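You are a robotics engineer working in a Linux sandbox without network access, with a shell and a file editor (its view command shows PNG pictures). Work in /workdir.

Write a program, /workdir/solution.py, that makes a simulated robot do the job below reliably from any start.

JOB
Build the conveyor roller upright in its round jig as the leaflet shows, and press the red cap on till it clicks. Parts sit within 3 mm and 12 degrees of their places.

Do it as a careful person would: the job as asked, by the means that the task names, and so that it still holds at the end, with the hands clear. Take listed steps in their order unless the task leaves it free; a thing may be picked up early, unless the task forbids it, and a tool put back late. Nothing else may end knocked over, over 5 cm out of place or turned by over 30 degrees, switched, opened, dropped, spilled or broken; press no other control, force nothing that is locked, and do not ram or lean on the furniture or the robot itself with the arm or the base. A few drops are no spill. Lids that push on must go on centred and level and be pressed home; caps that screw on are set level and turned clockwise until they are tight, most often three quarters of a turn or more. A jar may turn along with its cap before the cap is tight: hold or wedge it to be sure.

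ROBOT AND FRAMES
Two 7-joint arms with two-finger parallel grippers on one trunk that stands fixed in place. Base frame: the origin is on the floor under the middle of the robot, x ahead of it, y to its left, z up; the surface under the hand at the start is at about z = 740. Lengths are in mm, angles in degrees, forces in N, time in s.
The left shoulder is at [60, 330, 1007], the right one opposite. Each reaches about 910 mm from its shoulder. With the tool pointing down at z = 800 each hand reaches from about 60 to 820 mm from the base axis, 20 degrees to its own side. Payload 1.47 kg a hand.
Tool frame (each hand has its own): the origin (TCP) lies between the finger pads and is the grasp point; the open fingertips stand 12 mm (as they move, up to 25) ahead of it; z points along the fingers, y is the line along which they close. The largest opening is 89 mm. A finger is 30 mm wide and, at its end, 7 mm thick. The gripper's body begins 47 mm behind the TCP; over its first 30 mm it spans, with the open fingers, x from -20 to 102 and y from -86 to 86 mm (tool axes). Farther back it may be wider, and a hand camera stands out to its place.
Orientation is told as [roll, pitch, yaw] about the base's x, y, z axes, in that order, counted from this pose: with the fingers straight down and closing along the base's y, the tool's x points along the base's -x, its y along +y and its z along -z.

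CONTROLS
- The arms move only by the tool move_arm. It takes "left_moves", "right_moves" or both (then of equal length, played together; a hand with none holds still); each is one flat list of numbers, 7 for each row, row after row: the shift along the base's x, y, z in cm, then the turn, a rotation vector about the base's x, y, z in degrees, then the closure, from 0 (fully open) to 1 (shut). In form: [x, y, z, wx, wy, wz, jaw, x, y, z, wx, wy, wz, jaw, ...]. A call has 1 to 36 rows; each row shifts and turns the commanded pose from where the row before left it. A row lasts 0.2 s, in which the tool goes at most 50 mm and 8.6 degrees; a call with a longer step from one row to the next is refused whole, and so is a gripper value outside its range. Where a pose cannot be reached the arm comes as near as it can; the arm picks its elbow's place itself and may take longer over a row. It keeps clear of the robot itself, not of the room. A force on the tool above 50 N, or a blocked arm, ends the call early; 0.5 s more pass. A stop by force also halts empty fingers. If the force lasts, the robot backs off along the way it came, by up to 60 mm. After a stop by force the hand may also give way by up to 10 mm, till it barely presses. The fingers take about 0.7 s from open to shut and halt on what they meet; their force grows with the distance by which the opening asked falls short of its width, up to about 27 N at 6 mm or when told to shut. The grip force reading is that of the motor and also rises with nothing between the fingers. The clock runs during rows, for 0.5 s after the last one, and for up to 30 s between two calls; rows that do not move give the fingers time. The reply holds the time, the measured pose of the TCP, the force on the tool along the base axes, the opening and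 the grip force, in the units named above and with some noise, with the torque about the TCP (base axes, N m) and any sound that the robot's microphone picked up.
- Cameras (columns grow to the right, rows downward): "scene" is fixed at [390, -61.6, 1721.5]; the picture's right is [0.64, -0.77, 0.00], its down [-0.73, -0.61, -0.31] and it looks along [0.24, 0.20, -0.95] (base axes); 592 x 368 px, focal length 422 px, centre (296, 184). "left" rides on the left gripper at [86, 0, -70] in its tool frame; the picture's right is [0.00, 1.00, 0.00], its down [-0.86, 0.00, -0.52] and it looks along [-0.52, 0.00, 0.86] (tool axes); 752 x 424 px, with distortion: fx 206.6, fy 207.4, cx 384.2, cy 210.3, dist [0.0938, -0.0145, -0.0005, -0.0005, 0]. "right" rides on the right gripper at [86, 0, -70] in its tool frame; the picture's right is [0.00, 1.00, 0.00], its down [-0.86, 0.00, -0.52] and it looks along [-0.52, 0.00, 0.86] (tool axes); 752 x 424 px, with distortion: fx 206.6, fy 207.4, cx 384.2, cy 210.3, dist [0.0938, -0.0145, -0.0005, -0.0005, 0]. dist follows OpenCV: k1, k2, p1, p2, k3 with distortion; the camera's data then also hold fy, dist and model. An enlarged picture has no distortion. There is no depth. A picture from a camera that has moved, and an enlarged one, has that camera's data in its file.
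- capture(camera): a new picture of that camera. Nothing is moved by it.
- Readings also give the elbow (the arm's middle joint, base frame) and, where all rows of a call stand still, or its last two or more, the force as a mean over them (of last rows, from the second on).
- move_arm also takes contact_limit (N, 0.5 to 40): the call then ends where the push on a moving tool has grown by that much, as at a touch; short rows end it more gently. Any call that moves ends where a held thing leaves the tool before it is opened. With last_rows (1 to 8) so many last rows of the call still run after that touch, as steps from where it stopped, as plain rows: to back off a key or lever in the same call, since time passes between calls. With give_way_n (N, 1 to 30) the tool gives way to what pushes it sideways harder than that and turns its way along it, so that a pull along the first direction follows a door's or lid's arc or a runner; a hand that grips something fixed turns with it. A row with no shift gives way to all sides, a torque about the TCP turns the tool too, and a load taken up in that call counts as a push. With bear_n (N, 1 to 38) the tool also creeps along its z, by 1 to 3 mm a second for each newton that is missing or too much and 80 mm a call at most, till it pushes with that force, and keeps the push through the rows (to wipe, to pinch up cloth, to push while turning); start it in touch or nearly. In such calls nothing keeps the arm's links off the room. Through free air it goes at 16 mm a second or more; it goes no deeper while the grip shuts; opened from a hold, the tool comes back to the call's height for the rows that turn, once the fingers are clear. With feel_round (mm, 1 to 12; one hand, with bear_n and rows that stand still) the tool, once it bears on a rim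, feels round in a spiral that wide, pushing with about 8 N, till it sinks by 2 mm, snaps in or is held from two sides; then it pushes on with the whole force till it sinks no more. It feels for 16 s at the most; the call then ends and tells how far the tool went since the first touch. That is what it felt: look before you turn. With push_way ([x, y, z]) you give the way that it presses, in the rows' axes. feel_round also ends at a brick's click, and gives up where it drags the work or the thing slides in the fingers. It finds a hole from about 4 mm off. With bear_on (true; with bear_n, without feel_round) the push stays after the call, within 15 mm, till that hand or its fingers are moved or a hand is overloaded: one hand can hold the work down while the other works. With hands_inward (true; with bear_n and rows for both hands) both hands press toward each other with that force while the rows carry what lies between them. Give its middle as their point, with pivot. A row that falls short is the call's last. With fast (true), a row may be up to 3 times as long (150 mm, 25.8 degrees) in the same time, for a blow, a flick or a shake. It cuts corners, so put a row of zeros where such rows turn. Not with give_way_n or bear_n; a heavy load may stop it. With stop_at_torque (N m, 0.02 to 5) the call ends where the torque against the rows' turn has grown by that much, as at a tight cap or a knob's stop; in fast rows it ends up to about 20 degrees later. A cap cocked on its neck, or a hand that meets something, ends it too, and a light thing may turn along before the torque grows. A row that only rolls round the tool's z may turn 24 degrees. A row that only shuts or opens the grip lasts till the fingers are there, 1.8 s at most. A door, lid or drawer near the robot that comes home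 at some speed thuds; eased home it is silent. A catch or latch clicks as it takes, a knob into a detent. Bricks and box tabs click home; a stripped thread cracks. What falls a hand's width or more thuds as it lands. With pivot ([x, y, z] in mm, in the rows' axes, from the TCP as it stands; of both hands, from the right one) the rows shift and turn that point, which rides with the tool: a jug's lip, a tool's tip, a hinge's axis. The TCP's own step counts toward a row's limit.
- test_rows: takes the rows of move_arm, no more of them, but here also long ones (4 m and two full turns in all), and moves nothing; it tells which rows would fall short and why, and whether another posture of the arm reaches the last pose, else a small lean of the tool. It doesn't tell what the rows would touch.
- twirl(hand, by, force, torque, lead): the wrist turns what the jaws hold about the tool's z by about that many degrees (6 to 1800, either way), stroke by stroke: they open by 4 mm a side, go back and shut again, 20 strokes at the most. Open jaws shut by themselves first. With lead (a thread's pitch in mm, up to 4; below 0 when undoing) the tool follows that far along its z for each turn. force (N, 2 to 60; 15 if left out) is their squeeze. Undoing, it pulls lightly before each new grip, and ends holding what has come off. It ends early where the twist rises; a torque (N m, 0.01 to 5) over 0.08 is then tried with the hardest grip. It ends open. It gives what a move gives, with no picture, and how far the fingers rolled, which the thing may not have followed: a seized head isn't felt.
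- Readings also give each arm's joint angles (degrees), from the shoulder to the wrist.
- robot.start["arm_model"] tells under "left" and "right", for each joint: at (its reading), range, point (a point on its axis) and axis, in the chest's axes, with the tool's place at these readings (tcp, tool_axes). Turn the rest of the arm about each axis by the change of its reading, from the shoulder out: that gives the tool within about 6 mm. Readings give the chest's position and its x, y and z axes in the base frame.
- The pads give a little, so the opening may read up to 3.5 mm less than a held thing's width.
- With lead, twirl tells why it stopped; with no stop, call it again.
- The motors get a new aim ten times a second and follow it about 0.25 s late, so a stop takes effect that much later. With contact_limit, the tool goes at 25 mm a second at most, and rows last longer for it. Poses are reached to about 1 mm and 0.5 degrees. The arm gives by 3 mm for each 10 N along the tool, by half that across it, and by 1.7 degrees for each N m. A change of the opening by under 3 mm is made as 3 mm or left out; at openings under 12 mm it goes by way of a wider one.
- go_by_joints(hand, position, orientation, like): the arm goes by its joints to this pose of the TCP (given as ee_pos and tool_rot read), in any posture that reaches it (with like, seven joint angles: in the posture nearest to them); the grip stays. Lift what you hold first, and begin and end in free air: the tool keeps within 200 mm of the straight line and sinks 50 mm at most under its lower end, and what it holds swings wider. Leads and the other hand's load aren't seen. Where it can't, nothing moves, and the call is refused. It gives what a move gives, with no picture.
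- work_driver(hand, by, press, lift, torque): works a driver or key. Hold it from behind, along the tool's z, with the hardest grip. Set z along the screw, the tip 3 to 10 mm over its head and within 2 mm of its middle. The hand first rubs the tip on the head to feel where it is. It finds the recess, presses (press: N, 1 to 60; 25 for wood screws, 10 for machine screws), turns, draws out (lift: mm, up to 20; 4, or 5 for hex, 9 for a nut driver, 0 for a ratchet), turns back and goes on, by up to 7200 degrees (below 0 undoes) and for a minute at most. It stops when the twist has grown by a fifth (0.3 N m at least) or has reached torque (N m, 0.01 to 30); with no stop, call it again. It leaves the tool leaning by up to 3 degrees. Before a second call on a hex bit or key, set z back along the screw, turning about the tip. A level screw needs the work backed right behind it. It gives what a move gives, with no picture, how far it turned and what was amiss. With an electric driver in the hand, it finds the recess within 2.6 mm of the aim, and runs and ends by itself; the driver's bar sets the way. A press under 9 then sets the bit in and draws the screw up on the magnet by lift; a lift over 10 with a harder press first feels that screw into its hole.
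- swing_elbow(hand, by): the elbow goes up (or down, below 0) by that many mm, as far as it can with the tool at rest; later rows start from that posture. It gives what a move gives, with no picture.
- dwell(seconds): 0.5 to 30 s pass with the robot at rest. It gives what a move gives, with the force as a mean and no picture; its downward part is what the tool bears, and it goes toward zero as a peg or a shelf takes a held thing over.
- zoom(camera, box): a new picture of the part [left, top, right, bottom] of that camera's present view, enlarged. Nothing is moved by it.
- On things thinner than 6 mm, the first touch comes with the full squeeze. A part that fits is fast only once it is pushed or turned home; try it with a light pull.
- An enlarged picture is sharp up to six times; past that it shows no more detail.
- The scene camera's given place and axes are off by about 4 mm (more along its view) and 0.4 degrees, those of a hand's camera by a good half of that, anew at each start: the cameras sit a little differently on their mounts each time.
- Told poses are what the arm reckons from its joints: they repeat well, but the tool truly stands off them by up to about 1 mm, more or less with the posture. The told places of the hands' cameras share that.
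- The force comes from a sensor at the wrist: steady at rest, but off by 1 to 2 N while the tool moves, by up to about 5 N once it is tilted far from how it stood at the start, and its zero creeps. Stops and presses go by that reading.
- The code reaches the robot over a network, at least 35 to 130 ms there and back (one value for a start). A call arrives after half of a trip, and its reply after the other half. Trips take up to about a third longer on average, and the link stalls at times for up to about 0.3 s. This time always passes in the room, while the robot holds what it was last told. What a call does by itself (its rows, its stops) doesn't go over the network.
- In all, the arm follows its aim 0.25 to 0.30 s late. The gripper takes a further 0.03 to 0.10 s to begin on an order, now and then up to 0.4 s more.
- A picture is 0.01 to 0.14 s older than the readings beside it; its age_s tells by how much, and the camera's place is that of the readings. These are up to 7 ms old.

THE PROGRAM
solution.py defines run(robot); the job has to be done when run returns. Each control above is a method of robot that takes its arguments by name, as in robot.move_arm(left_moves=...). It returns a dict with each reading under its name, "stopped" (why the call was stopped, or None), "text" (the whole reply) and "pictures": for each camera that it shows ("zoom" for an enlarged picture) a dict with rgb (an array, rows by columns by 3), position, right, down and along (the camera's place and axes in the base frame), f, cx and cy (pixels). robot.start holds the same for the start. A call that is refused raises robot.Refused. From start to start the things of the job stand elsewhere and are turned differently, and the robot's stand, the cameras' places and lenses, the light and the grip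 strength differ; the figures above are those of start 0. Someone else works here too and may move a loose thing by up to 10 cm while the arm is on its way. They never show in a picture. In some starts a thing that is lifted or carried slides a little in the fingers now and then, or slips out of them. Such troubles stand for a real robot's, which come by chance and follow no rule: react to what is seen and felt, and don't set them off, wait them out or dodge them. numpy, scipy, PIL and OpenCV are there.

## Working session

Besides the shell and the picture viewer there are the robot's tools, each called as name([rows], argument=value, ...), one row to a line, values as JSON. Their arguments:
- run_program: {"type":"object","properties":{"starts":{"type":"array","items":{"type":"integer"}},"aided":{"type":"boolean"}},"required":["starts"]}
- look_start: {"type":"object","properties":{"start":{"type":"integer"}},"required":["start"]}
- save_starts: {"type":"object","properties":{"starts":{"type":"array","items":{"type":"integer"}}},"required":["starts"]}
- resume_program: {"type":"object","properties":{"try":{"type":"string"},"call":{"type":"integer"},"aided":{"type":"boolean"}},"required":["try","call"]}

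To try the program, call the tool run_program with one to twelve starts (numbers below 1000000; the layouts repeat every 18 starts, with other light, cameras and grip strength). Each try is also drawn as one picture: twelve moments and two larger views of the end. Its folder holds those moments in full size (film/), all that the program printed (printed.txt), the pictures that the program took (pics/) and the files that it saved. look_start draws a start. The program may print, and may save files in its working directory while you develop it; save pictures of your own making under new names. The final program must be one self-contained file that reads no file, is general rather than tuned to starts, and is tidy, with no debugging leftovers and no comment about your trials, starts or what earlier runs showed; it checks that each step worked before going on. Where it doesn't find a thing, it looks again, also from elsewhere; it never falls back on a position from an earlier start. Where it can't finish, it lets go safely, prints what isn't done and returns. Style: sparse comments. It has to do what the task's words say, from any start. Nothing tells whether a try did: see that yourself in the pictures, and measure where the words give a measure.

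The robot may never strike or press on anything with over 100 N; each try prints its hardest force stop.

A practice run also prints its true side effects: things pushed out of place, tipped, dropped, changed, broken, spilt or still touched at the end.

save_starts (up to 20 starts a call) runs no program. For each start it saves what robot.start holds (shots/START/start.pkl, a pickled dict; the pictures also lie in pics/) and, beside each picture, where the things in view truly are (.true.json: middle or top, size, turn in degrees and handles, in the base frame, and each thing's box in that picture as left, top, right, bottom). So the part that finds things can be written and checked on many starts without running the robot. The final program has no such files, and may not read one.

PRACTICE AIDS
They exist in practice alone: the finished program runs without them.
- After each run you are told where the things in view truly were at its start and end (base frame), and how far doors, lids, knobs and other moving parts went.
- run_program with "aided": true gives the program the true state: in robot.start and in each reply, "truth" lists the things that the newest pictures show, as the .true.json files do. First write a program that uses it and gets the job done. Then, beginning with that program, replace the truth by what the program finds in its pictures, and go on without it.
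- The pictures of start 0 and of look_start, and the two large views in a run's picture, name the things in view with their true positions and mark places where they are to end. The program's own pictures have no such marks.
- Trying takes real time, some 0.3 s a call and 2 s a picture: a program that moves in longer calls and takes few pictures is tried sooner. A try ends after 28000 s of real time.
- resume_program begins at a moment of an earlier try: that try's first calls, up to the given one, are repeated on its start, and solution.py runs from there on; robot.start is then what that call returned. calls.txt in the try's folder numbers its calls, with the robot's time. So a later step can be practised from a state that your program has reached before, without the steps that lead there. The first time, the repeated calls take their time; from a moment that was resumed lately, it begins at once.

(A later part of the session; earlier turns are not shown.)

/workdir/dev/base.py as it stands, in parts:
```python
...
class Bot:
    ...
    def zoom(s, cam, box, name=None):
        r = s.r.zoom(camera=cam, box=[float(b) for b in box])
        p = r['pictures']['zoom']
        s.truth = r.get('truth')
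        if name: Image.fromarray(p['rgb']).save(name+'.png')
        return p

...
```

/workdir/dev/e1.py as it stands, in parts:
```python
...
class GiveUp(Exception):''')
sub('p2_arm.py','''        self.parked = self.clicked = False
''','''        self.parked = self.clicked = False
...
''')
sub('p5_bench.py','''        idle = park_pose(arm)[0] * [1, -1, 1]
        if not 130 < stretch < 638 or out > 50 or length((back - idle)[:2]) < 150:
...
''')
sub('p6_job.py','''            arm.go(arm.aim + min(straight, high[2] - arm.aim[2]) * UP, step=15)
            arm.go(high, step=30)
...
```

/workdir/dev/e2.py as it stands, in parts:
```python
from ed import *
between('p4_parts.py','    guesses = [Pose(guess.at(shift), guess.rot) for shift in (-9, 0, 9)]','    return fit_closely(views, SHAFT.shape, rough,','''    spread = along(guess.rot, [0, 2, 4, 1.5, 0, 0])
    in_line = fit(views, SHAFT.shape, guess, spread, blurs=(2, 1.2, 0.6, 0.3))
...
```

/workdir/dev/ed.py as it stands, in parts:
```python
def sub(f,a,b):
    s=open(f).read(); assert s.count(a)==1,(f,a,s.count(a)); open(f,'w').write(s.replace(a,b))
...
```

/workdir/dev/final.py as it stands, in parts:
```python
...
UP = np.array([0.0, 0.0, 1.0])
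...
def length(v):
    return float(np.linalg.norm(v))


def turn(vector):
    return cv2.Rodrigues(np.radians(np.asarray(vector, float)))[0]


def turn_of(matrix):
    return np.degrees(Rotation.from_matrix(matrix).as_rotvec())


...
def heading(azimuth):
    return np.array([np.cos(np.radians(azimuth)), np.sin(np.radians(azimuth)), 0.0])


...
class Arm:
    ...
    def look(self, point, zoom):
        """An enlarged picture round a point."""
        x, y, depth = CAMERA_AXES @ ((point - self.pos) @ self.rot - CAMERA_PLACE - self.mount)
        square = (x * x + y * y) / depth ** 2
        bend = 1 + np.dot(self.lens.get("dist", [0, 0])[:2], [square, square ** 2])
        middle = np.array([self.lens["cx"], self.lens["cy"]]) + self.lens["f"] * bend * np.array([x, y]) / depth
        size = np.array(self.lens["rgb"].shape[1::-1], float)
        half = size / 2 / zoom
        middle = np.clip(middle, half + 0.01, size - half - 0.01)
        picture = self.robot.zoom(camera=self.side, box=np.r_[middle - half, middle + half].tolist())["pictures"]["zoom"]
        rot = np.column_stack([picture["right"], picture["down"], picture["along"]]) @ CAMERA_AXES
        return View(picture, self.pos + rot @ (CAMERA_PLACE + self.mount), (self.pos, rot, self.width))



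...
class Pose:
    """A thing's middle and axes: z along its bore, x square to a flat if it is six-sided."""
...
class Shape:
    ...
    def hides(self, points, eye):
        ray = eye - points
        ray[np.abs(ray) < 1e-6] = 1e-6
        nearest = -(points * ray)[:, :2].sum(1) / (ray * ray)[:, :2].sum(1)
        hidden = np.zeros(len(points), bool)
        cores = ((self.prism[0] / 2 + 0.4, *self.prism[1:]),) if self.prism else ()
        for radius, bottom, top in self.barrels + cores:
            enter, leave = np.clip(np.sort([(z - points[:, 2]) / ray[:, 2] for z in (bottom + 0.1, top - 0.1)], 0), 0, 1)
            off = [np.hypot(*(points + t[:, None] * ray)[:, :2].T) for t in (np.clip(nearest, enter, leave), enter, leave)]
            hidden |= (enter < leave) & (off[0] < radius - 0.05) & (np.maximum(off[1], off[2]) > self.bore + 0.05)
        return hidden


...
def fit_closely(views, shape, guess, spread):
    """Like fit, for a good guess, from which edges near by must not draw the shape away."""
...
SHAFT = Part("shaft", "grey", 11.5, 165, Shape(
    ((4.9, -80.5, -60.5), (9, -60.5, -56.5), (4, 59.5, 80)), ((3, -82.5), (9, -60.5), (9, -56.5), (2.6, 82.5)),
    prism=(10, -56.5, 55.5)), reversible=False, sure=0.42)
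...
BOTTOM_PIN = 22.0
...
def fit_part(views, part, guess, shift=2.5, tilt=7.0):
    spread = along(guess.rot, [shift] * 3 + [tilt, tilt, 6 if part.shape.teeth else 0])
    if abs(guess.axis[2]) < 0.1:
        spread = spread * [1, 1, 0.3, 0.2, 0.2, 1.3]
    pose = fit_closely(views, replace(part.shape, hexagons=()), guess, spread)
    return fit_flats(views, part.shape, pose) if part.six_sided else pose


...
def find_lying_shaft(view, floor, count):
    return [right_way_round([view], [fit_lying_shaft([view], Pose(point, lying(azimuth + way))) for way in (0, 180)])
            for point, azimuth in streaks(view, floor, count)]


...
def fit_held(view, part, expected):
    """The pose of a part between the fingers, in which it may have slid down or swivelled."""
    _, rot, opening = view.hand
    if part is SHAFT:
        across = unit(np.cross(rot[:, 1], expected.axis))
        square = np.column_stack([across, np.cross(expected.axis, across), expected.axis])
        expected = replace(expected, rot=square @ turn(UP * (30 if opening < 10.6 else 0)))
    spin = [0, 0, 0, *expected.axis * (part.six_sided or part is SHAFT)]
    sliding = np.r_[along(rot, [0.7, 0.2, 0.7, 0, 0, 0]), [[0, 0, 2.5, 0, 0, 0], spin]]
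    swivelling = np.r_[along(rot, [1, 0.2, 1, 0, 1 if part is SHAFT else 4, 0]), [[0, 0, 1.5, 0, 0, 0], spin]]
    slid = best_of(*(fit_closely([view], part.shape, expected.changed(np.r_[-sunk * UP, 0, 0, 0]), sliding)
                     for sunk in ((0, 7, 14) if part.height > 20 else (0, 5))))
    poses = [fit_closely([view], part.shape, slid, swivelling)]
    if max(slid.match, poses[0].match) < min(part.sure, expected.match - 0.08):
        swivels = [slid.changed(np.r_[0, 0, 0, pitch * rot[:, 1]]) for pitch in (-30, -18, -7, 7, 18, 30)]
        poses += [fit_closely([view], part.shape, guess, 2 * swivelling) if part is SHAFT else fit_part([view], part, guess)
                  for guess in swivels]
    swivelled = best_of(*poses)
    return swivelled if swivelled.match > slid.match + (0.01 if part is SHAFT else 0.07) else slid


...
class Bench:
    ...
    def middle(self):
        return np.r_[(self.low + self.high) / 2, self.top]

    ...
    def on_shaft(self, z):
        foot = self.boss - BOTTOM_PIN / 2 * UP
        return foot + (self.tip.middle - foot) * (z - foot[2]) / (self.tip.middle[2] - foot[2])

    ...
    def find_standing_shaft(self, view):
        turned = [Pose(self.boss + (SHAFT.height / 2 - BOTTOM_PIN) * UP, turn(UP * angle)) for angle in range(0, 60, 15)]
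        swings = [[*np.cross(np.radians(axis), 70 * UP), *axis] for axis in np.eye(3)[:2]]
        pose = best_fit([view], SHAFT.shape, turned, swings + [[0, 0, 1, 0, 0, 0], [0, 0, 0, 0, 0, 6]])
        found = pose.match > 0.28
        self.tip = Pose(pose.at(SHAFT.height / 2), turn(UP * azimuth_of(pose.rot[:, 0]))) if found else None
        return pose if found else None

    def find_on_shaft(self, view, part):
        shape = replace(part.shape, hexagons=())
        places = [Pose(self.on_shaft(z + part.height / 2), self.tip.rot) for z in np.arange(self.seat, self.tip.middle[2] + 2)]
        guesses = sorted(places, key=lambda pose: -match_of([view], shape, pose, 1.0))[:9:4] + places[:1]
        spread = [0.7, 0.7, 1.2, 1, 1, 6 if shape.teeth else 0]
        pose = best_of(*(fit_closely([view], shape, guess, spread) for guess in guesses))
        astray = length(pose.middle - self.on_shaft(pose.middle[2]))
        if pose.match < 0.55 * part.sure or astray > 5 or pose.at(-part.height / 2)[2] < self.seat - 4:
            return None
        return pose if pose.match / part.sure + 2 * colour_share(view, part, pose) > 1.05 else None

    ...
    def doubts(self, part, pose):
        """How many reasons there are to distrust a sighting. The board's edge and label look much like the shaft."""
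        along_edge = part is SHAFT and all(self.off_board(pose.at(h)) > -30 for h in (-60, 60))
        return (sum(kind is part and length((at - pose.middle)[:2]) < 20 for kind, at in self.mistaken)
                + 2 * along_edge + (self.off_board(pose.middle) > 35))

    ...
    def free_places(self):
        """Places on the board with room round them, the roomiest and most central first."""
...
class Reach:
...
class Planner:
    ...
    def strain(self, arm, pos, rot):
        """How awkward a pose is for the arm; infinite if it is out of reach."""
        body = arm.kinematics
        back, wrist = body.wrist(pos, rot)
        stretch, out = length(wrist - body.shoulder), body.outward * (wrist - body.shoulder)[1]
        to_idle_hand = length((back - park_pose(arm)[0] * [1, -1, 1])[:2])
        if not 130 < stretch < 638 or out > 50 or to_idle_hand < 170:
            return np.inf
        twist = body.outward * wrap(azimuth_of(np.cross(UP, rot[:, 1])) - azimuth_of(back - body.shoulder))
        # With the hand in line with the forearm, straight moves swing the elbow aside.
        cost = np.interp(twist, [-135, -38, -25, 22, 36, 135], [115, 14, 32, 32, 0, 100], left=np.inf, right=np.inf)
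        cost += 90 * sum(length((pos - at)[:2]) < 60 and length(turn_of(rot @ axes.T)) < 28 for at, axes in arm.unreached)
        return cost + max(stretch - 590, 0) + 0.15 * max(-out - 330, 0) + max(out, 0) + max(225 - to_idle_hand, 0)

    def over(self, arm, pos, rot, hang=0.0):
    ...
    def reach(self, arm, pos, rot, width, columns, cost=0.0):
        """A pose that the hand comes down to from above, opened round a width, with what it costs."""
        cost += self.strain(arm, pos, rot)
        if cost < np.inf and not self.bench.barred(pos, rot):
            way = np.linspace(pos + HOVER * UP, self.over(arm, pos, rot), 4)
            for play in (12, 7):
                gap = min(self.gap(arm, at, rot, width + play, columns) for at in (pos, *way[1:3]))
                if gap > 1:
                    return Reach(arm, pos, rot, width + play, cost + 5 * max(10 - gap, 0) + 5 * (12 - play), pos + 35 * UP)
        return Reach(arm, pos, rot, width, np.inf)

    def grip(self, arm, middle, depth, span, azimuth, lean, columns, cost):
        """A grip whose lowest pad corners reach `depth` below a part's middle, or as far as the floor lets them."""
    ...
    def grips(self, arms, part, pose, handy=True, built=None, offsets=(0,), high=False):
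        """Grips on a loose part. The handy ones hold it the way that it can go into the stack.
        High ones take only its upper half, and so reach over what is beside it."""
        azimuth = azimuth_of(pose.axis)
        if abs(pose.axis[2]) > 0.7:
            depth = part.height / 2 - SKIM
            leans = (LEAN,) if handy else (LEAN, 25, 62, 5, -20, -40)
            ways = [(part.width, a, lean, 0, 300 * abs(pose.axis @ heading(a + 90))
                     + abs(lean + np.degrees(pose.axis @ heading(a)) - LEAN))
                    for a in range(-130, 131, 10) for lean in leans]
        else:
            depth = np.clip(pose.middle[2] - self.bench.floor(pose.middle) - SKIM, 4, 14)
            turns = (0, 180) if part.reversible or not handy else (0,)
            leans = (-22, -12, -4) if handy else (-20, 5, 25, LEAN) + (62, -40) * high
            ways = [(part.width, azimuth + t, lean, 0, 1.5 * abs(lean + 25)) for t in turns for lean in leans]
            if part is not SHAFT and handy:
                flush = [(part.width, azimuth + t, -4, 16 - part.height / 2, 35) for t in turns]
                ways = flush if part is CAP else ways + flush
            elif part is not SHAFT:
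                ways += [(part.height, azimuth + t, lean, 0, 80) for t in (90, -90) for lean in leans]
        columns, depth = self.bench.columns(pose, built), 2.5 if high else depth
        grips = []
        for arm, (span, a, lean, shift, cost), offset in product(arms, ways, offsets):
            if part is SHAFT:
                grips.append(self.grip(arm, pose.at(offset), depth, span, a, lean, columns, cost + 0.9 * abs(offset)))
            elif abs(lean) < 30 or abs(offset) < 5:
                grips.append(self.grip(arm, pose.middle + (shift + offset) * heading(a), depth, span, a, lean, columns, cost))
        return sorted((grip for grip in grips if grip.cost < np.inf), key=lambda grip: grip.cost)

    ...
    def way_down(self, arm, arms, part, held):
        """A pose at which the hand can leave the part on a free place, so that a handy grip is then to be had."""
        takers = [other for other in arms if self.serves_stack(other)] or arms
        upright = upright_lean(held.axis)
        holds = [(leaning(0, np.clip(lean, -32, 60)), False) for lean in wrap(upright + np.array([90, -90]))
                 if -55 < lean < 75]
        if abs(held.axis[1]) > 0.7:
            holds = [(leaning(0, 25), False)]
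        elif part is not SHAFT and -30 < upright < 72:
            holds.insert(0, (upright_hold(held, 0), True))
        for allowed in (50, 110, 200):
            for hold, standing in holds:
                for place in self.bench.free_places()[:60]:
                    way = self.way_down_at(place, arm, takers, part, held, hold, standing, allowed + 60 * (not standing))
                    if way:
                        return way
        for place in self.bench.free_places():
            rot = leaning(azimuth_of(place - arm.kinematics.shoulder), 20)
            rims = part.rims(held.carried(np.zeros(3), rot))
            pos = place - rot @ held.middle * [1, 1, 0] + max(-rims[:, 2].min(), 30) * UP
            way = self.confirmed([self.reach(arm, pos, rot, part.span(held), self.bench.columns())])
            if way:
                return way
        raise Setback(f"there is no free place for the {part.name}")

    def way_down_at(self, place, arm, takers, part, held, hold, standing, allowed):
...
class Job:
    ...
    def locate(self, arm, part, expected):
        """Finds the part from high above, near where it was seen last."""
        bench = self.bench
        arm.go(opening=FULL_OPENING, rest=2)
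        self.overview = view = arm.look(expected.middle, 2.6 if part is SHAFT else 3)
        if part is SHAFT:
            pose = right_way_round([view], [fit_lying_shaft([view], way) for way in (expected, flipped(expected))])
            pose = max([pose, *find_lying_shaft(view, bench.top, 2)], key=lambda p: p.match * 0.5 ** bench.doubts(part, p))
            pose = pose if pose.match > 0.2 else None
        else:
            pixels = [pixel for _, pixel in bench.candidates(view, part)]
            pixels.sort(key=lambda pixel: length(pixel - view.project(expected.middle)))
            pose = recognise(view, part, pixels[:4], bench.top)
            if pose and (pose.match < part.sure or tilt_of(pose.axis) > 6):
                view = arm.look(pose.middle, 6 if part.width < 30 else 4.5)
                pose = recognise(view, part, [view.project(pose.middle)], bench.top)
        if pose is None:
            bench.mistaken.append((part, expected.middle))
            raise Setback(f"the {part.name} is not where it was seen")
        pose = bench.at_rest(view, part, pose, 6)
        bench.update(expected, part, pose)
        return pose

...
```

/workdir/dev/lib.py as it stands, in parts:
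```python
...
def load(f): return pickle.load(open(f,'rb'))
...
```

```bash
cd /workdir/dev && cat > e3.py <<'E'
from ed import *
sub('p2_arm.py','''        picture = self.robot.zoom(camera=self.side, box=np.r_[middle - half, middle + half].tolist())["pictures"]["zoom"]
''','''        box = np.r_[middle - half, middle + half].tolist()
        picture = self.robot.zoom(camera=self.side, box=box)["pictures"]["zoom"]
''')
sub('p3_view.py','''            enter, leave = np.clip(np.sort([(z - points[:, 2]) / ray[:, 2] for z in (bottom + 0.1, top - 0.1)], 0), 0, 1)
            off = [np.hypot(*(points + t[:, None] * ray)[:, :2].T) for t in (np.clip(nearest, enter, leave), enter, leave)]
''','''            faces = [(z - points[:, 2]) / ray[:, 2] for z in (bottom + 0.1, top - 0.1)]
            enter, leave = np.clip(np.sort(faces, 0), 0, 1)
            closest = np.clip(nearest, enter, leave)
            off = [np.hypot(*(points + t[:, None] * ray)[:, :2].T) for t in (closest, enter, leave)]
''')
sub('p4_parts.py','''        poses += [fit_closely([view], part.shape, guess, 2 * swivelling) if part is SHAFT else fit_part([view], part, guess)
                  for guess in swivels]
''','''        poses += [fit_closely([view], part.shape, guess, 2 * swivelling) if part is SHAFT
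                  else fit_part([view], part, guess) for guess in swivels]
''')
sub('p5_bench.py','''        turned = [Pose(self.boss + (SHAFT.height / 2 - BOTTOM_PIN) * UP, turn(UP * angle)) for angle in range(0, 60, 15)]
''','''        middle = self.boss + (SHAFT.height / 2 - BOTTOM_PIN) * UP
        turned = [Pose(middle, turn(UP * angle)) for angle in range(0, 60, 15)]
''')
sub('p5_bench.py','''        places = [Pose(self.on_shaft(z + part.height / 2), self.tip.rot) for z in np.arange(self.seat, self.tip.middle[2] + 2)]
''','''        places = [Pose(self.on_shaft(z + part.height / 2), self.tip.rot)
                  for z in np.arange(self.seat, self.tip.middle[2] + 2)]
''')
sub('p5_bench.py','''        cost += 90 * sum(length((pos - at)[:2]) < 60 and length(turn_of(rot @ axes.T)) < 28 for at, axes in arm.unreached)
''','''        cost += 90 * sum(length((pos - at)[:2]) < 60 and length(turn_of(rot @ axes.T)) < 28
                         for at, axes in arm.unreached)
''')
sub('p5_bench.py','''                    return Reach(arm, pos, rot, width + play, cost + 5 * max(10 - gap, 0) + 5 * (12 - play), pos + 35 * UP)
''','''                    tightness = max(10 - gap, 0) + 12 - play
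                    return Reach(arm, pos, rot, width + play, cost + 5 * tightness, pos + 35 * UP)
''')
sub('p5_bench.py','''                grips.append(self.grip(arm, pose.middle + (shift + offset) * heading(a), depth, span, a, lean, columns, cost))
''','''                middle = pose.middle + (shift + offset) * heading(a)
                grips.append(self.grip(arm, middle, depth, span, a, lean, columns, cost))
''')
sub('p5_bench.py','''            for hold, standing in holds:
                for place in self.bench.free_places()[:60]:
                    way = self.way_down_at(place, arm, takers, part, held, hold, standing, allowed + 60 * (not standing))
                    if way:
                        return way
''','''            for (hold, standing), place in product(holds, self.bench.free_places()[:60]):
                way = self.way_down_at(place, arm, takers, part, held, hold, standing, allowed + 60 * (not standing))
                if way:
                    return way
''')
sub('p6_job.py','''            pose = max([pose, *find_lying_shaft(view, bench.top, 2)], key=lambda p: p.match * 0.5 ** bench.doubts(part, p))
''','''            poses = [pose, *find_lying_shaft(view, bench.top, 2)]
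            pose = max(poses, key=lambda seen: seen.match * 0.5 ** bench.doubts(part, seen))
''')
E
python3 e3.py && cd .. && sh dev/mk.sh && cp dev/final.py solution.py && awk 'length>120' solution.py | wc -l && python3 -c "import ast;ast.parse(open('solution.py').read())" && tail -12 solution.py && cd dev && OMP_NUM_THREADS=1 timeout 300 python3 t_layouts.py 3 30 | tail -2; cp -r /workdir/dev /workdir/dev_bak040
```

```text
0
                step()
            except Exception as trouble:
                print(f"Setback: {trouble}.")


def run(robot):
    job = Job(robot)
    try:
        job.build()
    except GiveUp:
        print("Not done: " + ", ".join(part.name for part in ORDER[len(job.bench.built):]) + ".")
    job.withdraw()
nopass left yellow bush [737. 174. 753.] [569.  62. 787.] [  4.  58. -11.  81. -89. -36.  65.] 20 True True
straight 29 nopass 1 relay 0 bulge [10.64 35.12 46.84] time [0.15 0.26 0.28] j6>0 0.4
```

run_program(starts=[8,9,10,11,12])

```text
start 8: the program ran to its end; ended at 667 s after 407 calls; force stops 0; side effects: none; picture: runs/040_start8/film.png
truly, at the start (base frame, mm): round roller jig middle [794.0, -88.0, 766.0], turned 85.0 degrees; six-sided roller shaft middle [600.0, -11.0, 767.0], turned -135.0 degrees; black conveyor wheel middle [592.0, 216.0, 753.0], turned -113.0 degrees; long white spacer middle [741.0, -270.0, 764.0], turned 9.0 degrees; black conveyor wheel middle [678.0, 108.0, 753.0], turned 77.0 degrees; short blue spacer middle [542.0, 61.0, 757.0], turned 145.0 degrees; black conveyor wheel middle [680.0, 270.0, 753.0], turned -23.0 degrees; orange drive gear middle [516.0, -172.0, 751.0], turned -63.0 degrees; yellow bearing bush middle [606.0, -138.0, 753.0], turned 42.0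 degrees; red retaining cap middle [705.0, -211.0, 753.0], turned -64.0 degrees; roller kit board middle [675.0, -10.0, 754.0], turned -90.0 degrees
truly, at the end (base frame, mm): round roller jig middle [794.0, -88.0, 766.0], turned 85.0 degrees; six-sided roller shaft middle [794.0, -88.0, 847.0], turned -2.0 degrees; black conveyor wheel middle [794.0, -88.0, 848.0], turned 178.0 degrees; long white spacer middle [795.0, -88.0, 823.0], turned 18.0 degrees; black conveyor wheel middle [795.0, -88.0, 798.0], turned 60.0 degrees; short blue spacer middle [795.0, -88.0, 866.0], turned 124.0 degrees; black conveyor wheel middle [795.0, -88.0, 884.0], turned -62.0 degrees; orange drive gear middle [794.0, -88.0, 899.0], turned -58.0 degrees; yellow bearing bush middle [795.0, -88.0, 914.0], turned 42.0 degrees; red retaining cap middle [795.0, -88.0, 929.0], turned -54.0 degrees

start 9: the program ran to its end; ended at 688 s after 392 calls; force stops 0; side effects: none; picture: runs/040_start9/film.png
truly, at the start (base frame, mm): round roller jig middle [679.0, 332.0, 766.0], turned -166.0 degrees; six-sided roller shaft middle [600.0, 39.0, 767.0], turned -87.0 degrees; black conveyor wheel middle [658.0, 212.0, 753.0], turned 28.0 degrees; long white spacer middle [662.0, 138.0, 764.0], turned 103.0 degrees; black conveyor wheel middle [510.0, -32.0, 749.0], turned 1.0 degrees; short blue spacer middle [505.0, -202.0, 749.0], turned -88.0 degrees; black conveyor wheel middle [580.0, 292.0, 753.0], turned 83.0 degrees; orange drive gear middle [718.0, 13.0, 754.0], turned 59.0 degrees; yellow bearing bush middle [728.0, 101.0, 753.0], turned 11.0 degrees; red retaining cap middle [817.0, -64.0, 753.0], turned -147.0 degrees
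truly, at the end (base frame, mm): round roller jig middle [679.0, 332.0, 766.0], turned -166.0 degrees; six-sided roller shaft middle [679.0, 332.0, 847.0], turned 14.0 degrees; black conveyor wheel middle [679.0, 332.0, 848.0], turned 14.0 degrees; long white spacer middle [680.0, 332.0, 823.0], turned 123.0 degrees; black conveyor wheel middle [679.0, 332.0, 884.0], turned 71.0 degrees; short blue spacer middle [679.0, 331.0, 866.0], turned 27.0 degrees; black conveyor wheel middle [679.0, 331.0, 798.0], turned 75.0 degrees; orange drive gear middle [680.0, 332.0, 899.0], turned 74.0 degrees; yellow bearing bush middle [679.0, 332.0, 914.0], turned 31.0 degrees; red retaining cap middle [679.0, 332.0, 929.0], turned -79.0 degrees

start 10: the program ran to its end; ended at 814 s after 472 calls; force stops 0; side effects: none; picture: runs/040_start10/film.png
truly, at the start (base frame, mm): round roller jig middle [575.0, 197.0, 766.0], turned -14.0 degrees; six-sided roller shaft middle [600.0, -11.0, 767.0], turned -53.0 degrees; black conveyor wheel middle [542.0, 85.0, 753.0], turned -55.0 degrees; long white spacer middle [572.0, -138.0, 764.0], turned 59.0 degrees; black conveyor wheel middle [700.0, 68.0, 753.0], turned 169.0 degrees; short blue spacer middle [615.0, -230.0, 757.0], turned 146.0 degrees; black conveyor wheel middle [538.0, -4.0, 753.0], turned 104.0 degrees; orange drive gear middle [520.0, -196.0, 753.0], turned 148.0 degrees; yellow bearing bush middle [684.0, -303.0, 753.0], turned 126.0 degrees; red retaining cap middle [842.0, -85.0, 748.0], turned 96.0 degrees; roller kit board middle [675.0, -10.0, 754.0], turned -90.0 degrees
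truly, at the end (base frame, mm): round roller jig middle [575.0, 197.0, 766.0], turned -14.0 degrees; six-sided roller shaft middle [575.0, 197.0, 847.0], turned 16.0 degrees; black conveyor wheel middle [575.0, 197.0, 798.0], turned -44.0 degrees; long white spacer middle [575.0, 197.0, 823.0], turned 140.0 degrees; black conveyor wheel middle [576.0, 197.0, 848.0], turned -164.0 degrees; short blue spacer middle [576.0, 197.0, 866.0], turned -125.0 degrees; black conveyor wheel middle [575.0, 197.0, 884.0], turned 136.0 degrees; orange drive gear middle [575.0, 196.0, 899.0], turned 135.0 degrees; yellow bearing bush middle [575.0, 196.0, 914.0], turned -115.0 degrees; red retaining cap middle [575.0, 197.0, 929.0], turned 145.0 degrees; plate cassette middle [140.0, 610.0, 979.0], turned -90.0 degrees
Setback: the right hand was stopped: stopped in row 21 (right hand): the held thing left the tool; the commanded pose is now the measured one.

start 11: the program ran to its end; ended at 644 s after 368 calls; force stops 0; side effects: none; picture: runs/040_start11/film.png
truly, at the start (base frame, mm): round roller jig middle [706.0, -92.0, 766.0], turned 31.0 degrees; six-sided roller shaft middle [600.0, -11.0, 767.0], turned -102.0 degrees; black conveyor wheel middle [649.0, 156.0, 753.0], turned -16.0 degrees; long white spacer middle [591.0, -240.0, 764.0], turned -157.0 degrees; black conveyor wheel middle [685.0, 303.0, 753.0], turned 78.0 degrees; short blue spacer middle [820.0, -33.0, 757.0], turned 94.0 degrees; black conveyor wheel middle [730.0, 74.0, 753.0], turned -49.0 degrees; orange drive gear middle [762.0, -284.0, 754.0], turned 147.0 degrees; yellow bearing bush middle [550.0, -288.0, 753.0], turned -164.0 degrees; red retaining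 cap middle [634.0, -202.0, 753.0], turned 105.0 degrees; roller kit board middle [675.0, -10.0, 754.0], turned -90.0 degrees
truly, at the end (base frame, mm): round roller jig middle [706.0, -92.0, 766.0], turned 31.0 degrees; six-sided roller shaft middle [706.0, -92.0, 847.0], turned -10.0 degrees; black conveyor wheel middle [707.0, -92.0, 848.0], turned -71.0 degrees; long white spacer middle [707.0, -92.0, 823.0], turned -147.0 degrees; black conveyor wheel middle [707.0, -92.0, 884.0], turned 48.0 degrees; short blue spacer middle [707.0, -92.0, 866.0], turned 101.0 degrees; black conveyor wheel middle [706.0, -92.0, 798.0], turned -70.0 degrees; orange drive gear middle [706.0, -92.0, 899.0], turned 163.0 degrees; yellow bearing bush middle [707.0, -92.0, 914.0], turned -155.0 degrees; red retaining cap middle [706.0, -92.0, 929.0], turned 105.0 degrees

start 12: the program ran to its end; ended at 770 s after 440 calls; force stops 0; side effects: none; picture: runs/040_start12/film.png
truly, at the start (base frame, mm): round roller jig middle [676.0, -54.0, 766.0], turned -90.0 degrees; six-sided roller shaft middle [600.0, 39.0, 767.0], turned -80.0 degrees; black conveyor wheel middle [593.0, 238.0, 753.0], turned 93.0 degrees; long white spacer middle [537.0, 119.0, 764.0], turned -14.0 degrees; black conveyor wheel middle [522.0, 197.0, 752.0], turned -97.0 degrees; short blue spacer middle [713.0, -264.0, 757.0], turned 25.0 degrees; black conveyor wheel middle [519.0, 55.0, 752.0], turned 149.0 degrees; orange drive gear middle [521.0, -113.0, 753.0], turned 161.0 degrees; yellow bearing bush middle [666.0, 126.0, 753.0], turned -59.0 degrees; red retaining cap middle [727.0, -179.0, 753.0], turned -73.0 degrees; roller kit board middle [675.0,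 40.0, 754.0], turned -90.0 degrees
truly, at the end (base frame, mm): round roller jig middle [676.0, -54.0, 766.0], turned -90.0 degrees; six-sided roller shaft middle [676.0, -54.0, 847.0], turned -9.0 degrees; black conveyor wheel middle [677.0, -55.0, 884.0], turned 112.0 degrees; long white spacer middle [676.0, -54.0, 823.0], turned -11.0 degrees; black conveyor wheel middle [677.0, -54.0, 848.0], turned -128.0 degrees; short blue spacer middle [677.0, -55.0, 866.0], turned 45.0 degrees; black conveyor wheel middle [676.0, -54.0, 798.0], turned 172.0 degrees; orange drive gear middle [677.0, -54.0, 899.0], turned 172.0 degrees; yellow bearing bush middle [677.0, -55.0, 914.0], turned -70.0 degrees; red retaining cap middle [676.0, -54.0, 929.0], turned -53.0 degrees
```

View /workdir/runs/040_start9/film.png

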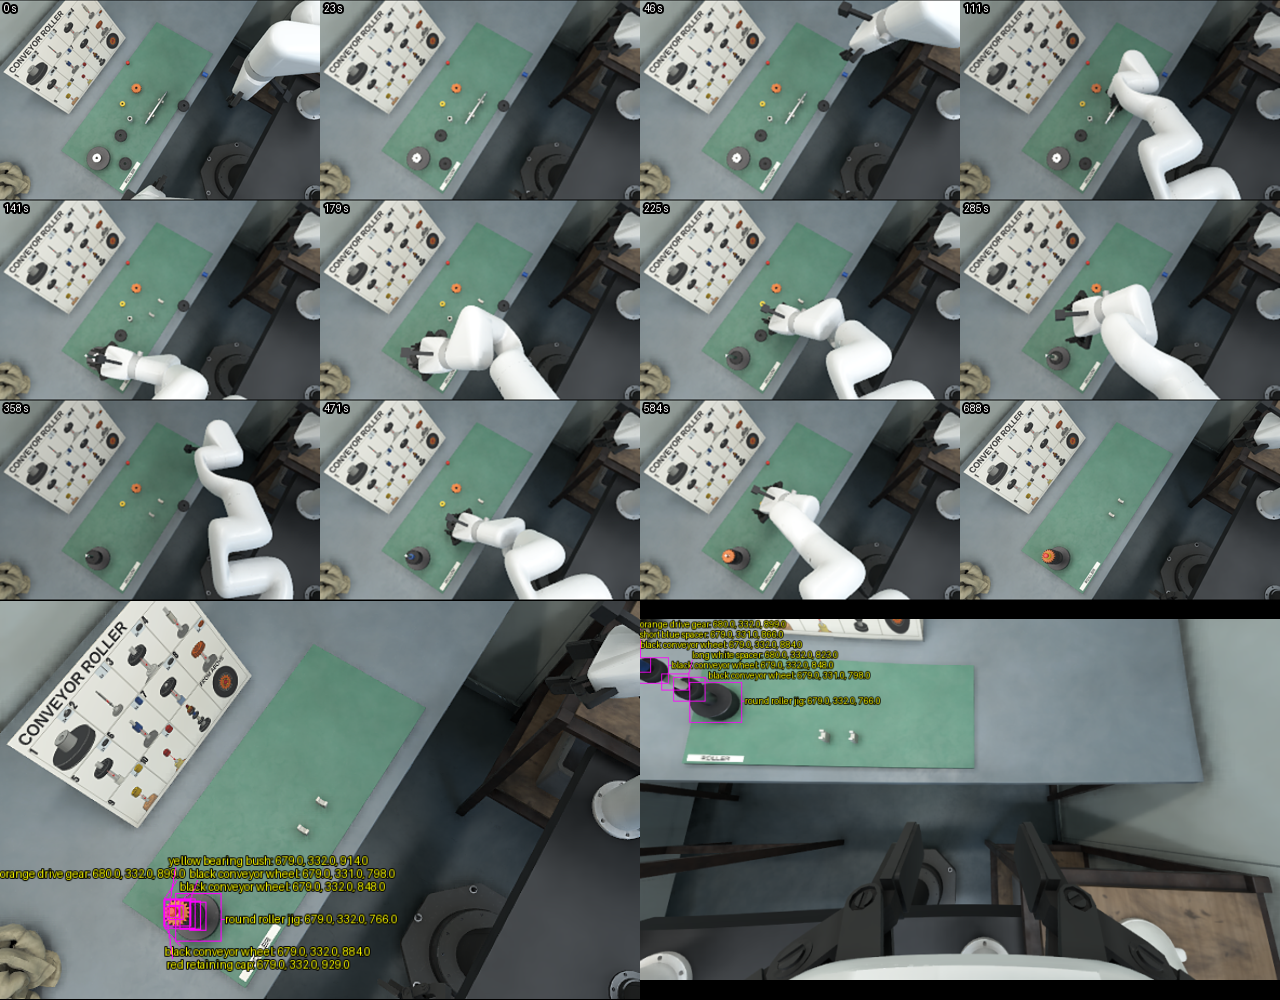

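View /workdir/runs/040_start10/film.png

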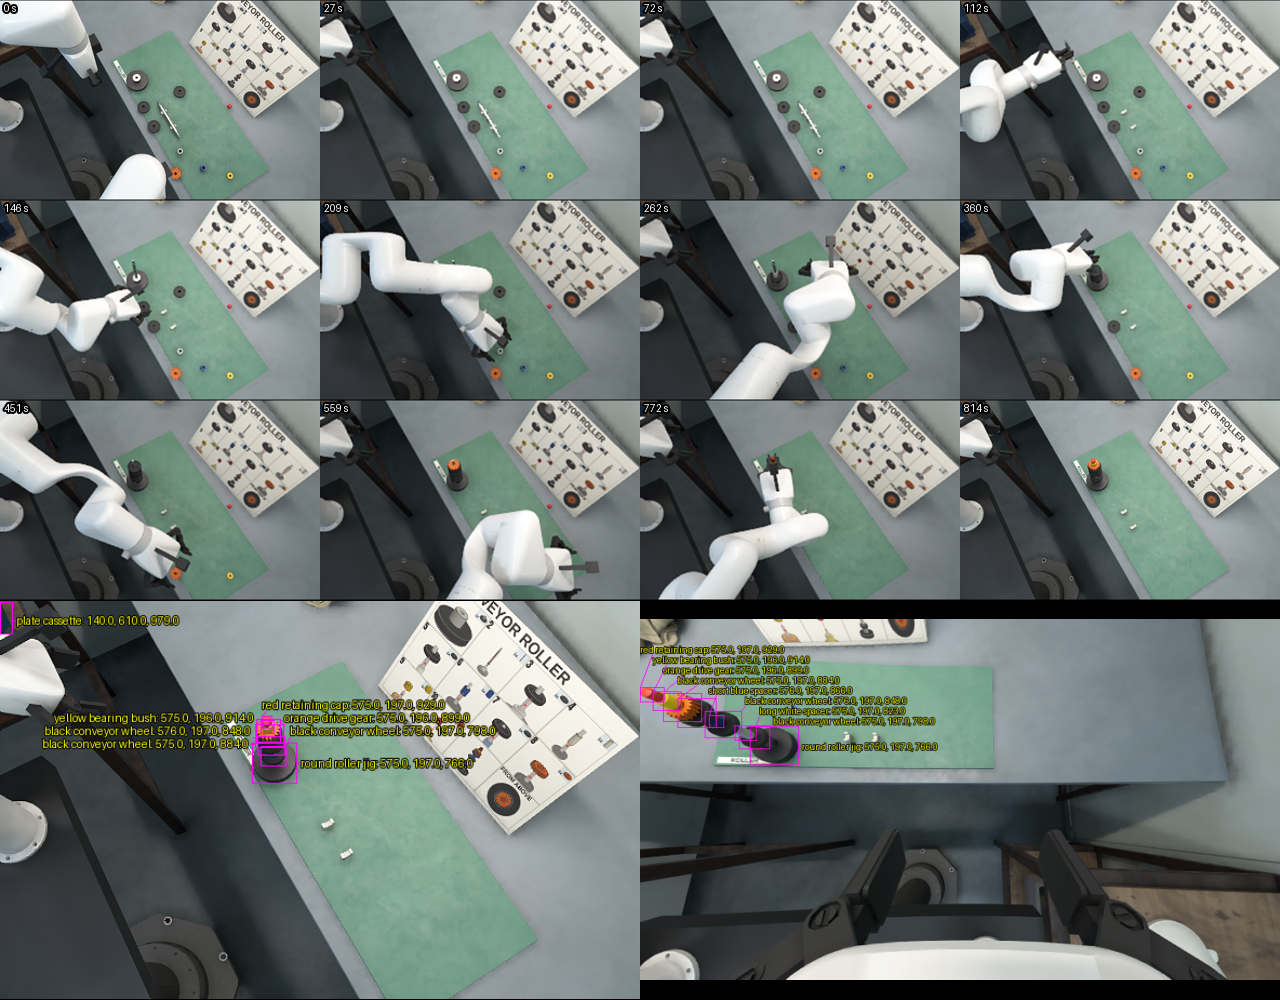

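```bash
cd /workdir && ls runs/040_start9 runs/040_start9/film | head -30; ls runs/040_start9/pics | head -5; ls runs/040_start9/pics | wc -l; cat runs/040_start*/printed.txt; tail -12 runs/040_start9/calls.txt
```

```text
runs/040_start9:
calls.txt
film
film.png
pics
printed.txt
solution.py

runs/040_start9/film:
00_0s.png
01_23s.png
02_46s.png
03_111s.png
04_141s.png
05_179s.png
06_225s.png
07_285s.png
08_358s.png
09_471s.png
10_584s.png
11_688s.png
000_left.json
000_left.png
000_right.json
000_right.png
000_scene.json
150
Setback: the right hand was stopped: stopped in row 21 (right hand): the held thing left the tool; the commanded pose is now the measured one.
381 670.3 s move_arm
382 673.2 s move_arm
383 676.0 s move_arm
384 677.6 s move_arm
385 678.6 s move_arm
386 679.4 s move_arm
387 681.7 s go_by_joints
388 683.8 s move_arm
389 683.8 s zoom
390 685.2 s move_arm
391 686.0 s move_arm
392 687.8 s go_by_joints
```

```bash
cd /workdir && cat > dev/t_leaf.py <<'E'
import sys,json,cv2,numpy as np,glob
out=[]
for r in sys.argv[1:]:
    im=cv2.imread(f'{r}/pics/000_scene.png'); j=json.load(open(f'{r}/pics/000_scene.json'))
    hsv=cv2.cvtColor(im,cv2.COLOR_BGR2HSV)
    P=np.array(j['position']);A=np.array([j['right'],j['down'],j['along']])
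    # plane leaning back, seen from the robot
    u,v=np.meshgrid(np.linspace(330,-330,560),np.linspace(1200,760,373))
    pts=np.stack([v,u,np.full_like(u,800)],-1); l=(pts-P)@A.T
    g=(np.array([j['cx'],j['cy']])+j['f']*l[...,:2]/l[...,2:]).astype('f4')
    o=cv2.remap(im,g,None,cv2.INTER_CUBIC); cv2.putText(o,r.split('start')[-1],(5,25),0,.8,(0,255,255),2); out.append(o)
while len(out)%3: out.append(0*out[0])
cv2.imwrite('/tmp/leaf.png',np.vstack([np.hstack(out[i:i+3]) for i in range(0,len(out),3)]))
E
python3 dev/t_leaf.py runs/039_start144 runs/040_start8 runs/040_start9 runs/040_start10 runs/040_start11 runs/040_start12
```

```text
(no output)
```

View /tmp/leaf.png

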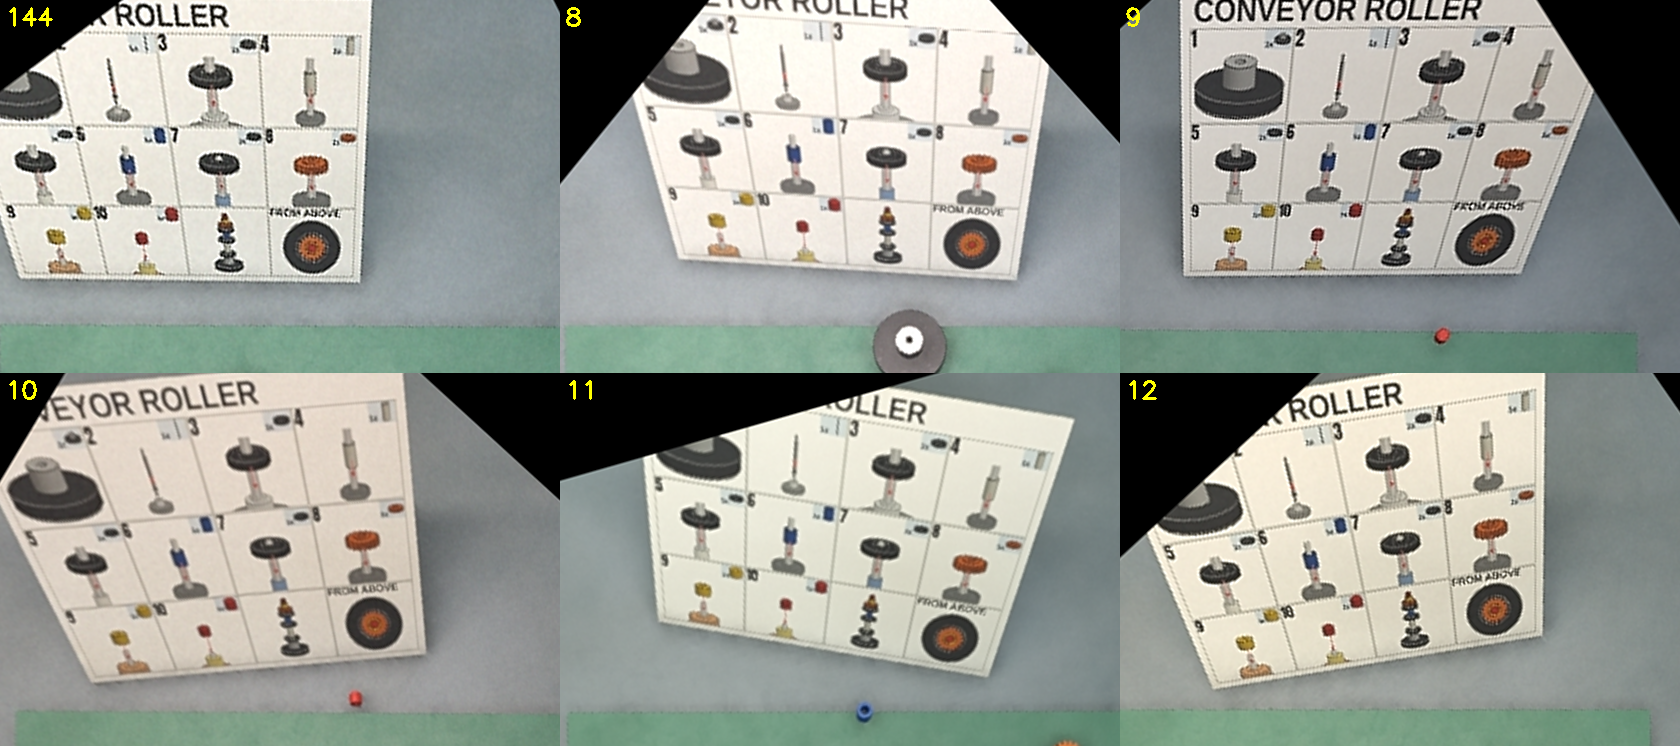

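run_program(starts=[13,14,15,16,17])

```text
start 13: the program ran to its end; ended at 648 s after 365 calls; force stops 0; side effects: none; picture: runs/041_start13/film.png
truly, at the start (base frame, mm): round roller jig middle [671.0, 37.0, 766.0], turned -84.0 degrees; six-sided roller shaft middle [600.0, -11.0, 767.0], turned -84.0 degrees; black conveyor wheel middle [814.0, -127.0, 753.0], turned -109.0 degrees; long white spacer middle [756.0, -101.0, 764.0], turned -71.0 degrees; black conveyor wheel middle [529.0, 42.0, 753.0], turned -31.0 degrees; short blue spacer middle [685.0, -96.0, 757.0], turned 88.0 degrees; black conveyor wheel middle [720.0, 296.0, 753.0], turned 102.0 degrees; orange drive gear middle [608.0, -276.0, 754.0], turned 135.0 degrees; yellow bearing bush middle [649.0, -160.0, 753.0], turned 127.0 degrees; red retaining cap middle [696.0, -174.0, 753.0], turned -11.0 degrees; roller kit board middle [675.0, -10.0, 754.0], turned -90.0 degrees
truly, at the end (base frame, mm): round roller jig middle [671.0, 37.0, 766.0], turned -84.0 degrees; six-sided roller shaft middle [671.0, 37.0, 847.0], turned 0.0 degrees; black conveyor wheel middle [672.0, 37.0, 848.0], turned -120.0 degrees; long white spacer middle [671.0, 37.0, 823.0], turned -61.0 degrees; black conveyor wheel middle [671.0, 37.0, 798.0], turned -60.0 degrees; short blue spacer middle [672.0, 37.0, 866.0], turned 98.0 degrees; black conveyor wheel middle [672.0, 37.0, 884.0], turned 61.0 degrees; orange drive gear middle [672.0, 37.0, 899.0], turned 177.0 degrees; yellow bearing bush middle [672.0, 37.0, 914.0], turned 137.0 degrees; red retaining cap middle [671.0, 37.0, 929.0], turned -2.0 degrees

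start 14: the program ran to its end; ended at 728 s after 427 calls; force stops 0; side effects: none; picture: runs/041_start14/film.png
truly, at the start (base frame, mm): round roller jig middle [734.0, -76.0, 766.0], turned -91.0 degrees; six-sided roller shaft middle [550.0, -11.0, 767.0], turned -131.0 degrees; black conveyor wheel middle [576.0, 121.0, 753.0], turned 83.0 degrees; long white spacer middle [576.0, -303.0, 764.0], turned 153.0 degrees; black conveyor wheel middle [480.0, 116.0, 753.0], turned -102.0 degrees; short blue spacer middle [654.0, 188.0, 757.0], turned 81.0 degrees; black conveyor wheel middle [603.0, 306.0, 753.0], turned 176.0 degrees; orange drive gear middle [607.0, -3.0, 754.0], turned -18.0 degrees; yellow bearing bush middle [499.0, -249.0, 753.0], turned -145.0 degrees; red retaining cap middle [518.0, -95.0, 753.0], turned -73.0 degrees; roller kit board middle [625.0, -10.0, 754.0], turned -90.0 degrees
truly, at the end (base frame, mm): round roller jig middle [734.0, -76.0, 766.0], turned -91.0 degrees; six-sided roller shaft middle [734.0, -76.0, 847.0], turned -1.0 degrees; black conveyor wheel middle [734.0, -76.0, 798.0], turned 59.0 degrees; long white spacer middle [734.0, -77.0, 823.0], turned -138.0 degrees; black conveyor wheel middle [735.0, -76.0, 848.0], turned -180.0 degrees; short blue spacer middle [735.0, -76.0, 866.0], turned 71.0 degrees; black conveyor wheel middle [735.0, -76.0, 884.0], turned 118.0 degrees; orange drive gear middle [735.0, -76.0, 899.0], turned 1.0 degrees; yellow bearing bush middle [735.0, -76.0, 914.0], turned 174.0 degrees; red retaining cap middle [734.0, -76.0, 929.0], turned -78.0 degrees
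Setback: the white spacer is not in its place.

start 15: the program ran to its end; ended at 644 s after 376 calls; force stops 0; side effects: none; picture: runs/041_start15/film.png
truly, at the start (base frame, mm): round roller jig middle [655.0, 289.0, 766.0], turned 71.0 degrees; six-sided roller shaft middle [550.0, -11.0, 767.0], turned -95.0 degrees; black conveyor wheel middle [491.0, -99.0, 753.0], turned -176.0 degrees; long white spacer middle [484.0, -253.0, 764.0], turned 130.0 degrees; black conveyor wheel middle [663.0, 42.0, 753.0], turned -173.0 degrees; short blue spacer middle [684.0, -70.0, 757.0], turned -128.0 degrees; black conveyor wheel middle [552.0, 175.0, 753.0], turned 90.0 degrees; orange drive gear middle [548.0, -313.0, 754.0], turned -112.0 degrees; yellow bearing bush middle [520.0, -172.0, 753.0], turned 144.0 degrees; red retaining cap middle [607.0, -303.0, 753.0], turned 52.0 degrees; roller kit board middle [625.0, -10.0, 754.0], turned -90.0 degrees
truly, at the end (base frame, mm): round roller jig middle [655.0, 289.0, 766.0], turned 71.0 degrees; six-sided roller shaft middle [655.0, 289.0, 847.0], turned 21.0 degrees; black conveyor wheel middle [655.0, 289.0, 884.0], turned -99.0 degrees; long white spacer middle [655.0, 289.0, 823.0], turned -130.0 degrees; black conveyor wheel middle [656.0, 289.0, 848.0], turned -161.0 degrees; short blue spacer middle [655.0, 289.0, 866.0], turned -108.0 degrees; black conveyor wheel middle [655.0, 289.0, 798.0], turned 79.0 degrees; orange drive gear middle [655.0, 289.0, 899.0], turned -38.0 degrees; yellow bearing bush middle [656.0, 289.0, 914.0], turned -118.0 degrees; red retaining cap middle [655.0, 289.0, 929.0], turned 152.0 degrees

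start 16: the program ran to its end; ended at 851 s after 486 calls; force stops 0; side effects: none; picture: runs/041_start16/film.png
truly, at the start (base frame, mm): round roller jig middle [598.0, -167.0, 766.0], turned -125.0 degrees; six-sided roller shaft middle [550.0, 39.0, 767.0], turned -61.0 degrees; black conveyor wheel middle [487.0, 128.0, 753.0], turned -141.0 degrees; long white spacer middle [747.0, -215.0, 764.0], turned 136.0 degrees; black conveyor wheel middle [520.0, 278.0, 753.0], turned 112.0 degrees; short blue spacer middle [514.0, -69.0, 757.0], turned 129.0 degrees; black conveyor wheel middle [611.0, 363.0, 753.0], turned -17.0 degrees; orange drive gear middle [498.0, 46.0, 754.0], turned 121.0 degrees; yellow bearing bush middle [562.0, -267.0, 753.0], turned -89.0 degrees; red retaining cap middle [672.0, -35.0, 753.0], turned -13.0 degrees; roller kit board middle [625.0, 40.0, 754.0], turned -90.0 degrees
truly, at the end (base frame, mm): round roller jig middle [598.0, -167.0, 766.0], turned -125.0 degrees; six-sided roller shaft middle [598.0, -167.0, 847.0], turned -69.0 degrees; black conveyor wheel middle [598.0, -167.0, 798.0], turned 167.0 degrees; long white spacer middle [598.0, -167.0, 823.0], turned 91.0 degrees; black conveyor wheel middle [598.0, -167.0, 848.0], turned 52.0 degrees; short blue spacer middle [598.0, -168.0, 866.0], turned 120.0 degrees; black conveyor wheel middle [598.0, -167.0, 884.0], turned -71.0 degrees; orange drive gear middle [598.0, -167.0, 899.0], turned 111.0 degrees; yellow bearing bush middle [598.0, -167.0, 914.0], turned -61.0 degrees; red retaining cap middle [598.0, -167.0, 929.0], turned -23.0 degrees
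Setback: the left hand was stopped: stopped in row 8 (left hand): the held thing left the tool; the commanded pose is now the measured one.
Setback: the shaft's tip is not where it was.
Setback: the right hand was stopped: stopped in row 3 (right hand): the held thing left the tool; the commanded pose is now the measured one.

start 17: the program ran to its end; ended at 672 s after 385 calls; force stops 0; side effects: none; picture: runs/041_start17/film.png
truly, at the start (base frame, mm): round roller jig middle [480.0, -244.0, 766.0], turned -95.0 degrees; six-sided roller shaft middle [550.0, -11.0, 767.0], turned -25.0 degrees; black conveyor wheel middle [664.0, -10.0, 753.0], turned -94.0 degrees; long white spacer middle [615.0, -80.0, 764.0], turned -4.0 degrees; black conveyor wheel middle [480.0, 140.0, 753.0], turned -77.0 degrees; short blue spacer middle [632.0, -284.0, 757.0], turned -70.0 degrees; black conveyor wheel middle [587.0, 322.0, 753.0], turned 140.0 degrees; orange drive gear middle [477.0, -17.0, 754.0], turned 162.0 degrees; yellow bearing bush middle [766.0, -41.0, 753.0], turned -64.0 degrees; red retaining cap middle [699.0, -81.0, 753.0], turned -13.0 degrees; roller kit board middle [625.0, -10.0, 754.0], turned -90.0 degrees
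truly, at the end (base frame, mm): round roller jig middle [480.0, -244.0, 766.0], turned -95.0 degrees; six-sided roller shaft middle [480.0, -244.0, 847.0], turned -82.0 degrees; black conveyor wheel middle [480.0, -244.0, 798.0], turned -142.0 degrees; long white spacer middle [480.0, -244.0, 823.0], turned -14.0 degrees; black conveyor wheel middle [480.0, -244.0, 848.0], turned -145.0 degrees; short blue spacer middle [481.0, -244.0, 866.0], turned -111.0 degrees; black conveyor wheel middle [480.0, -244.0, 884.0], turned 38.0 degrees; orange drive gear middle [480.0, -244.0, 899.0], turned 94.0 degrees; yellow bearing bush middle [481.0, -244.0, 914.0], turned -38.0 degrees; red retaining cap middle [480.0, -244.0, 929.0], turned -16.0 degrees
```

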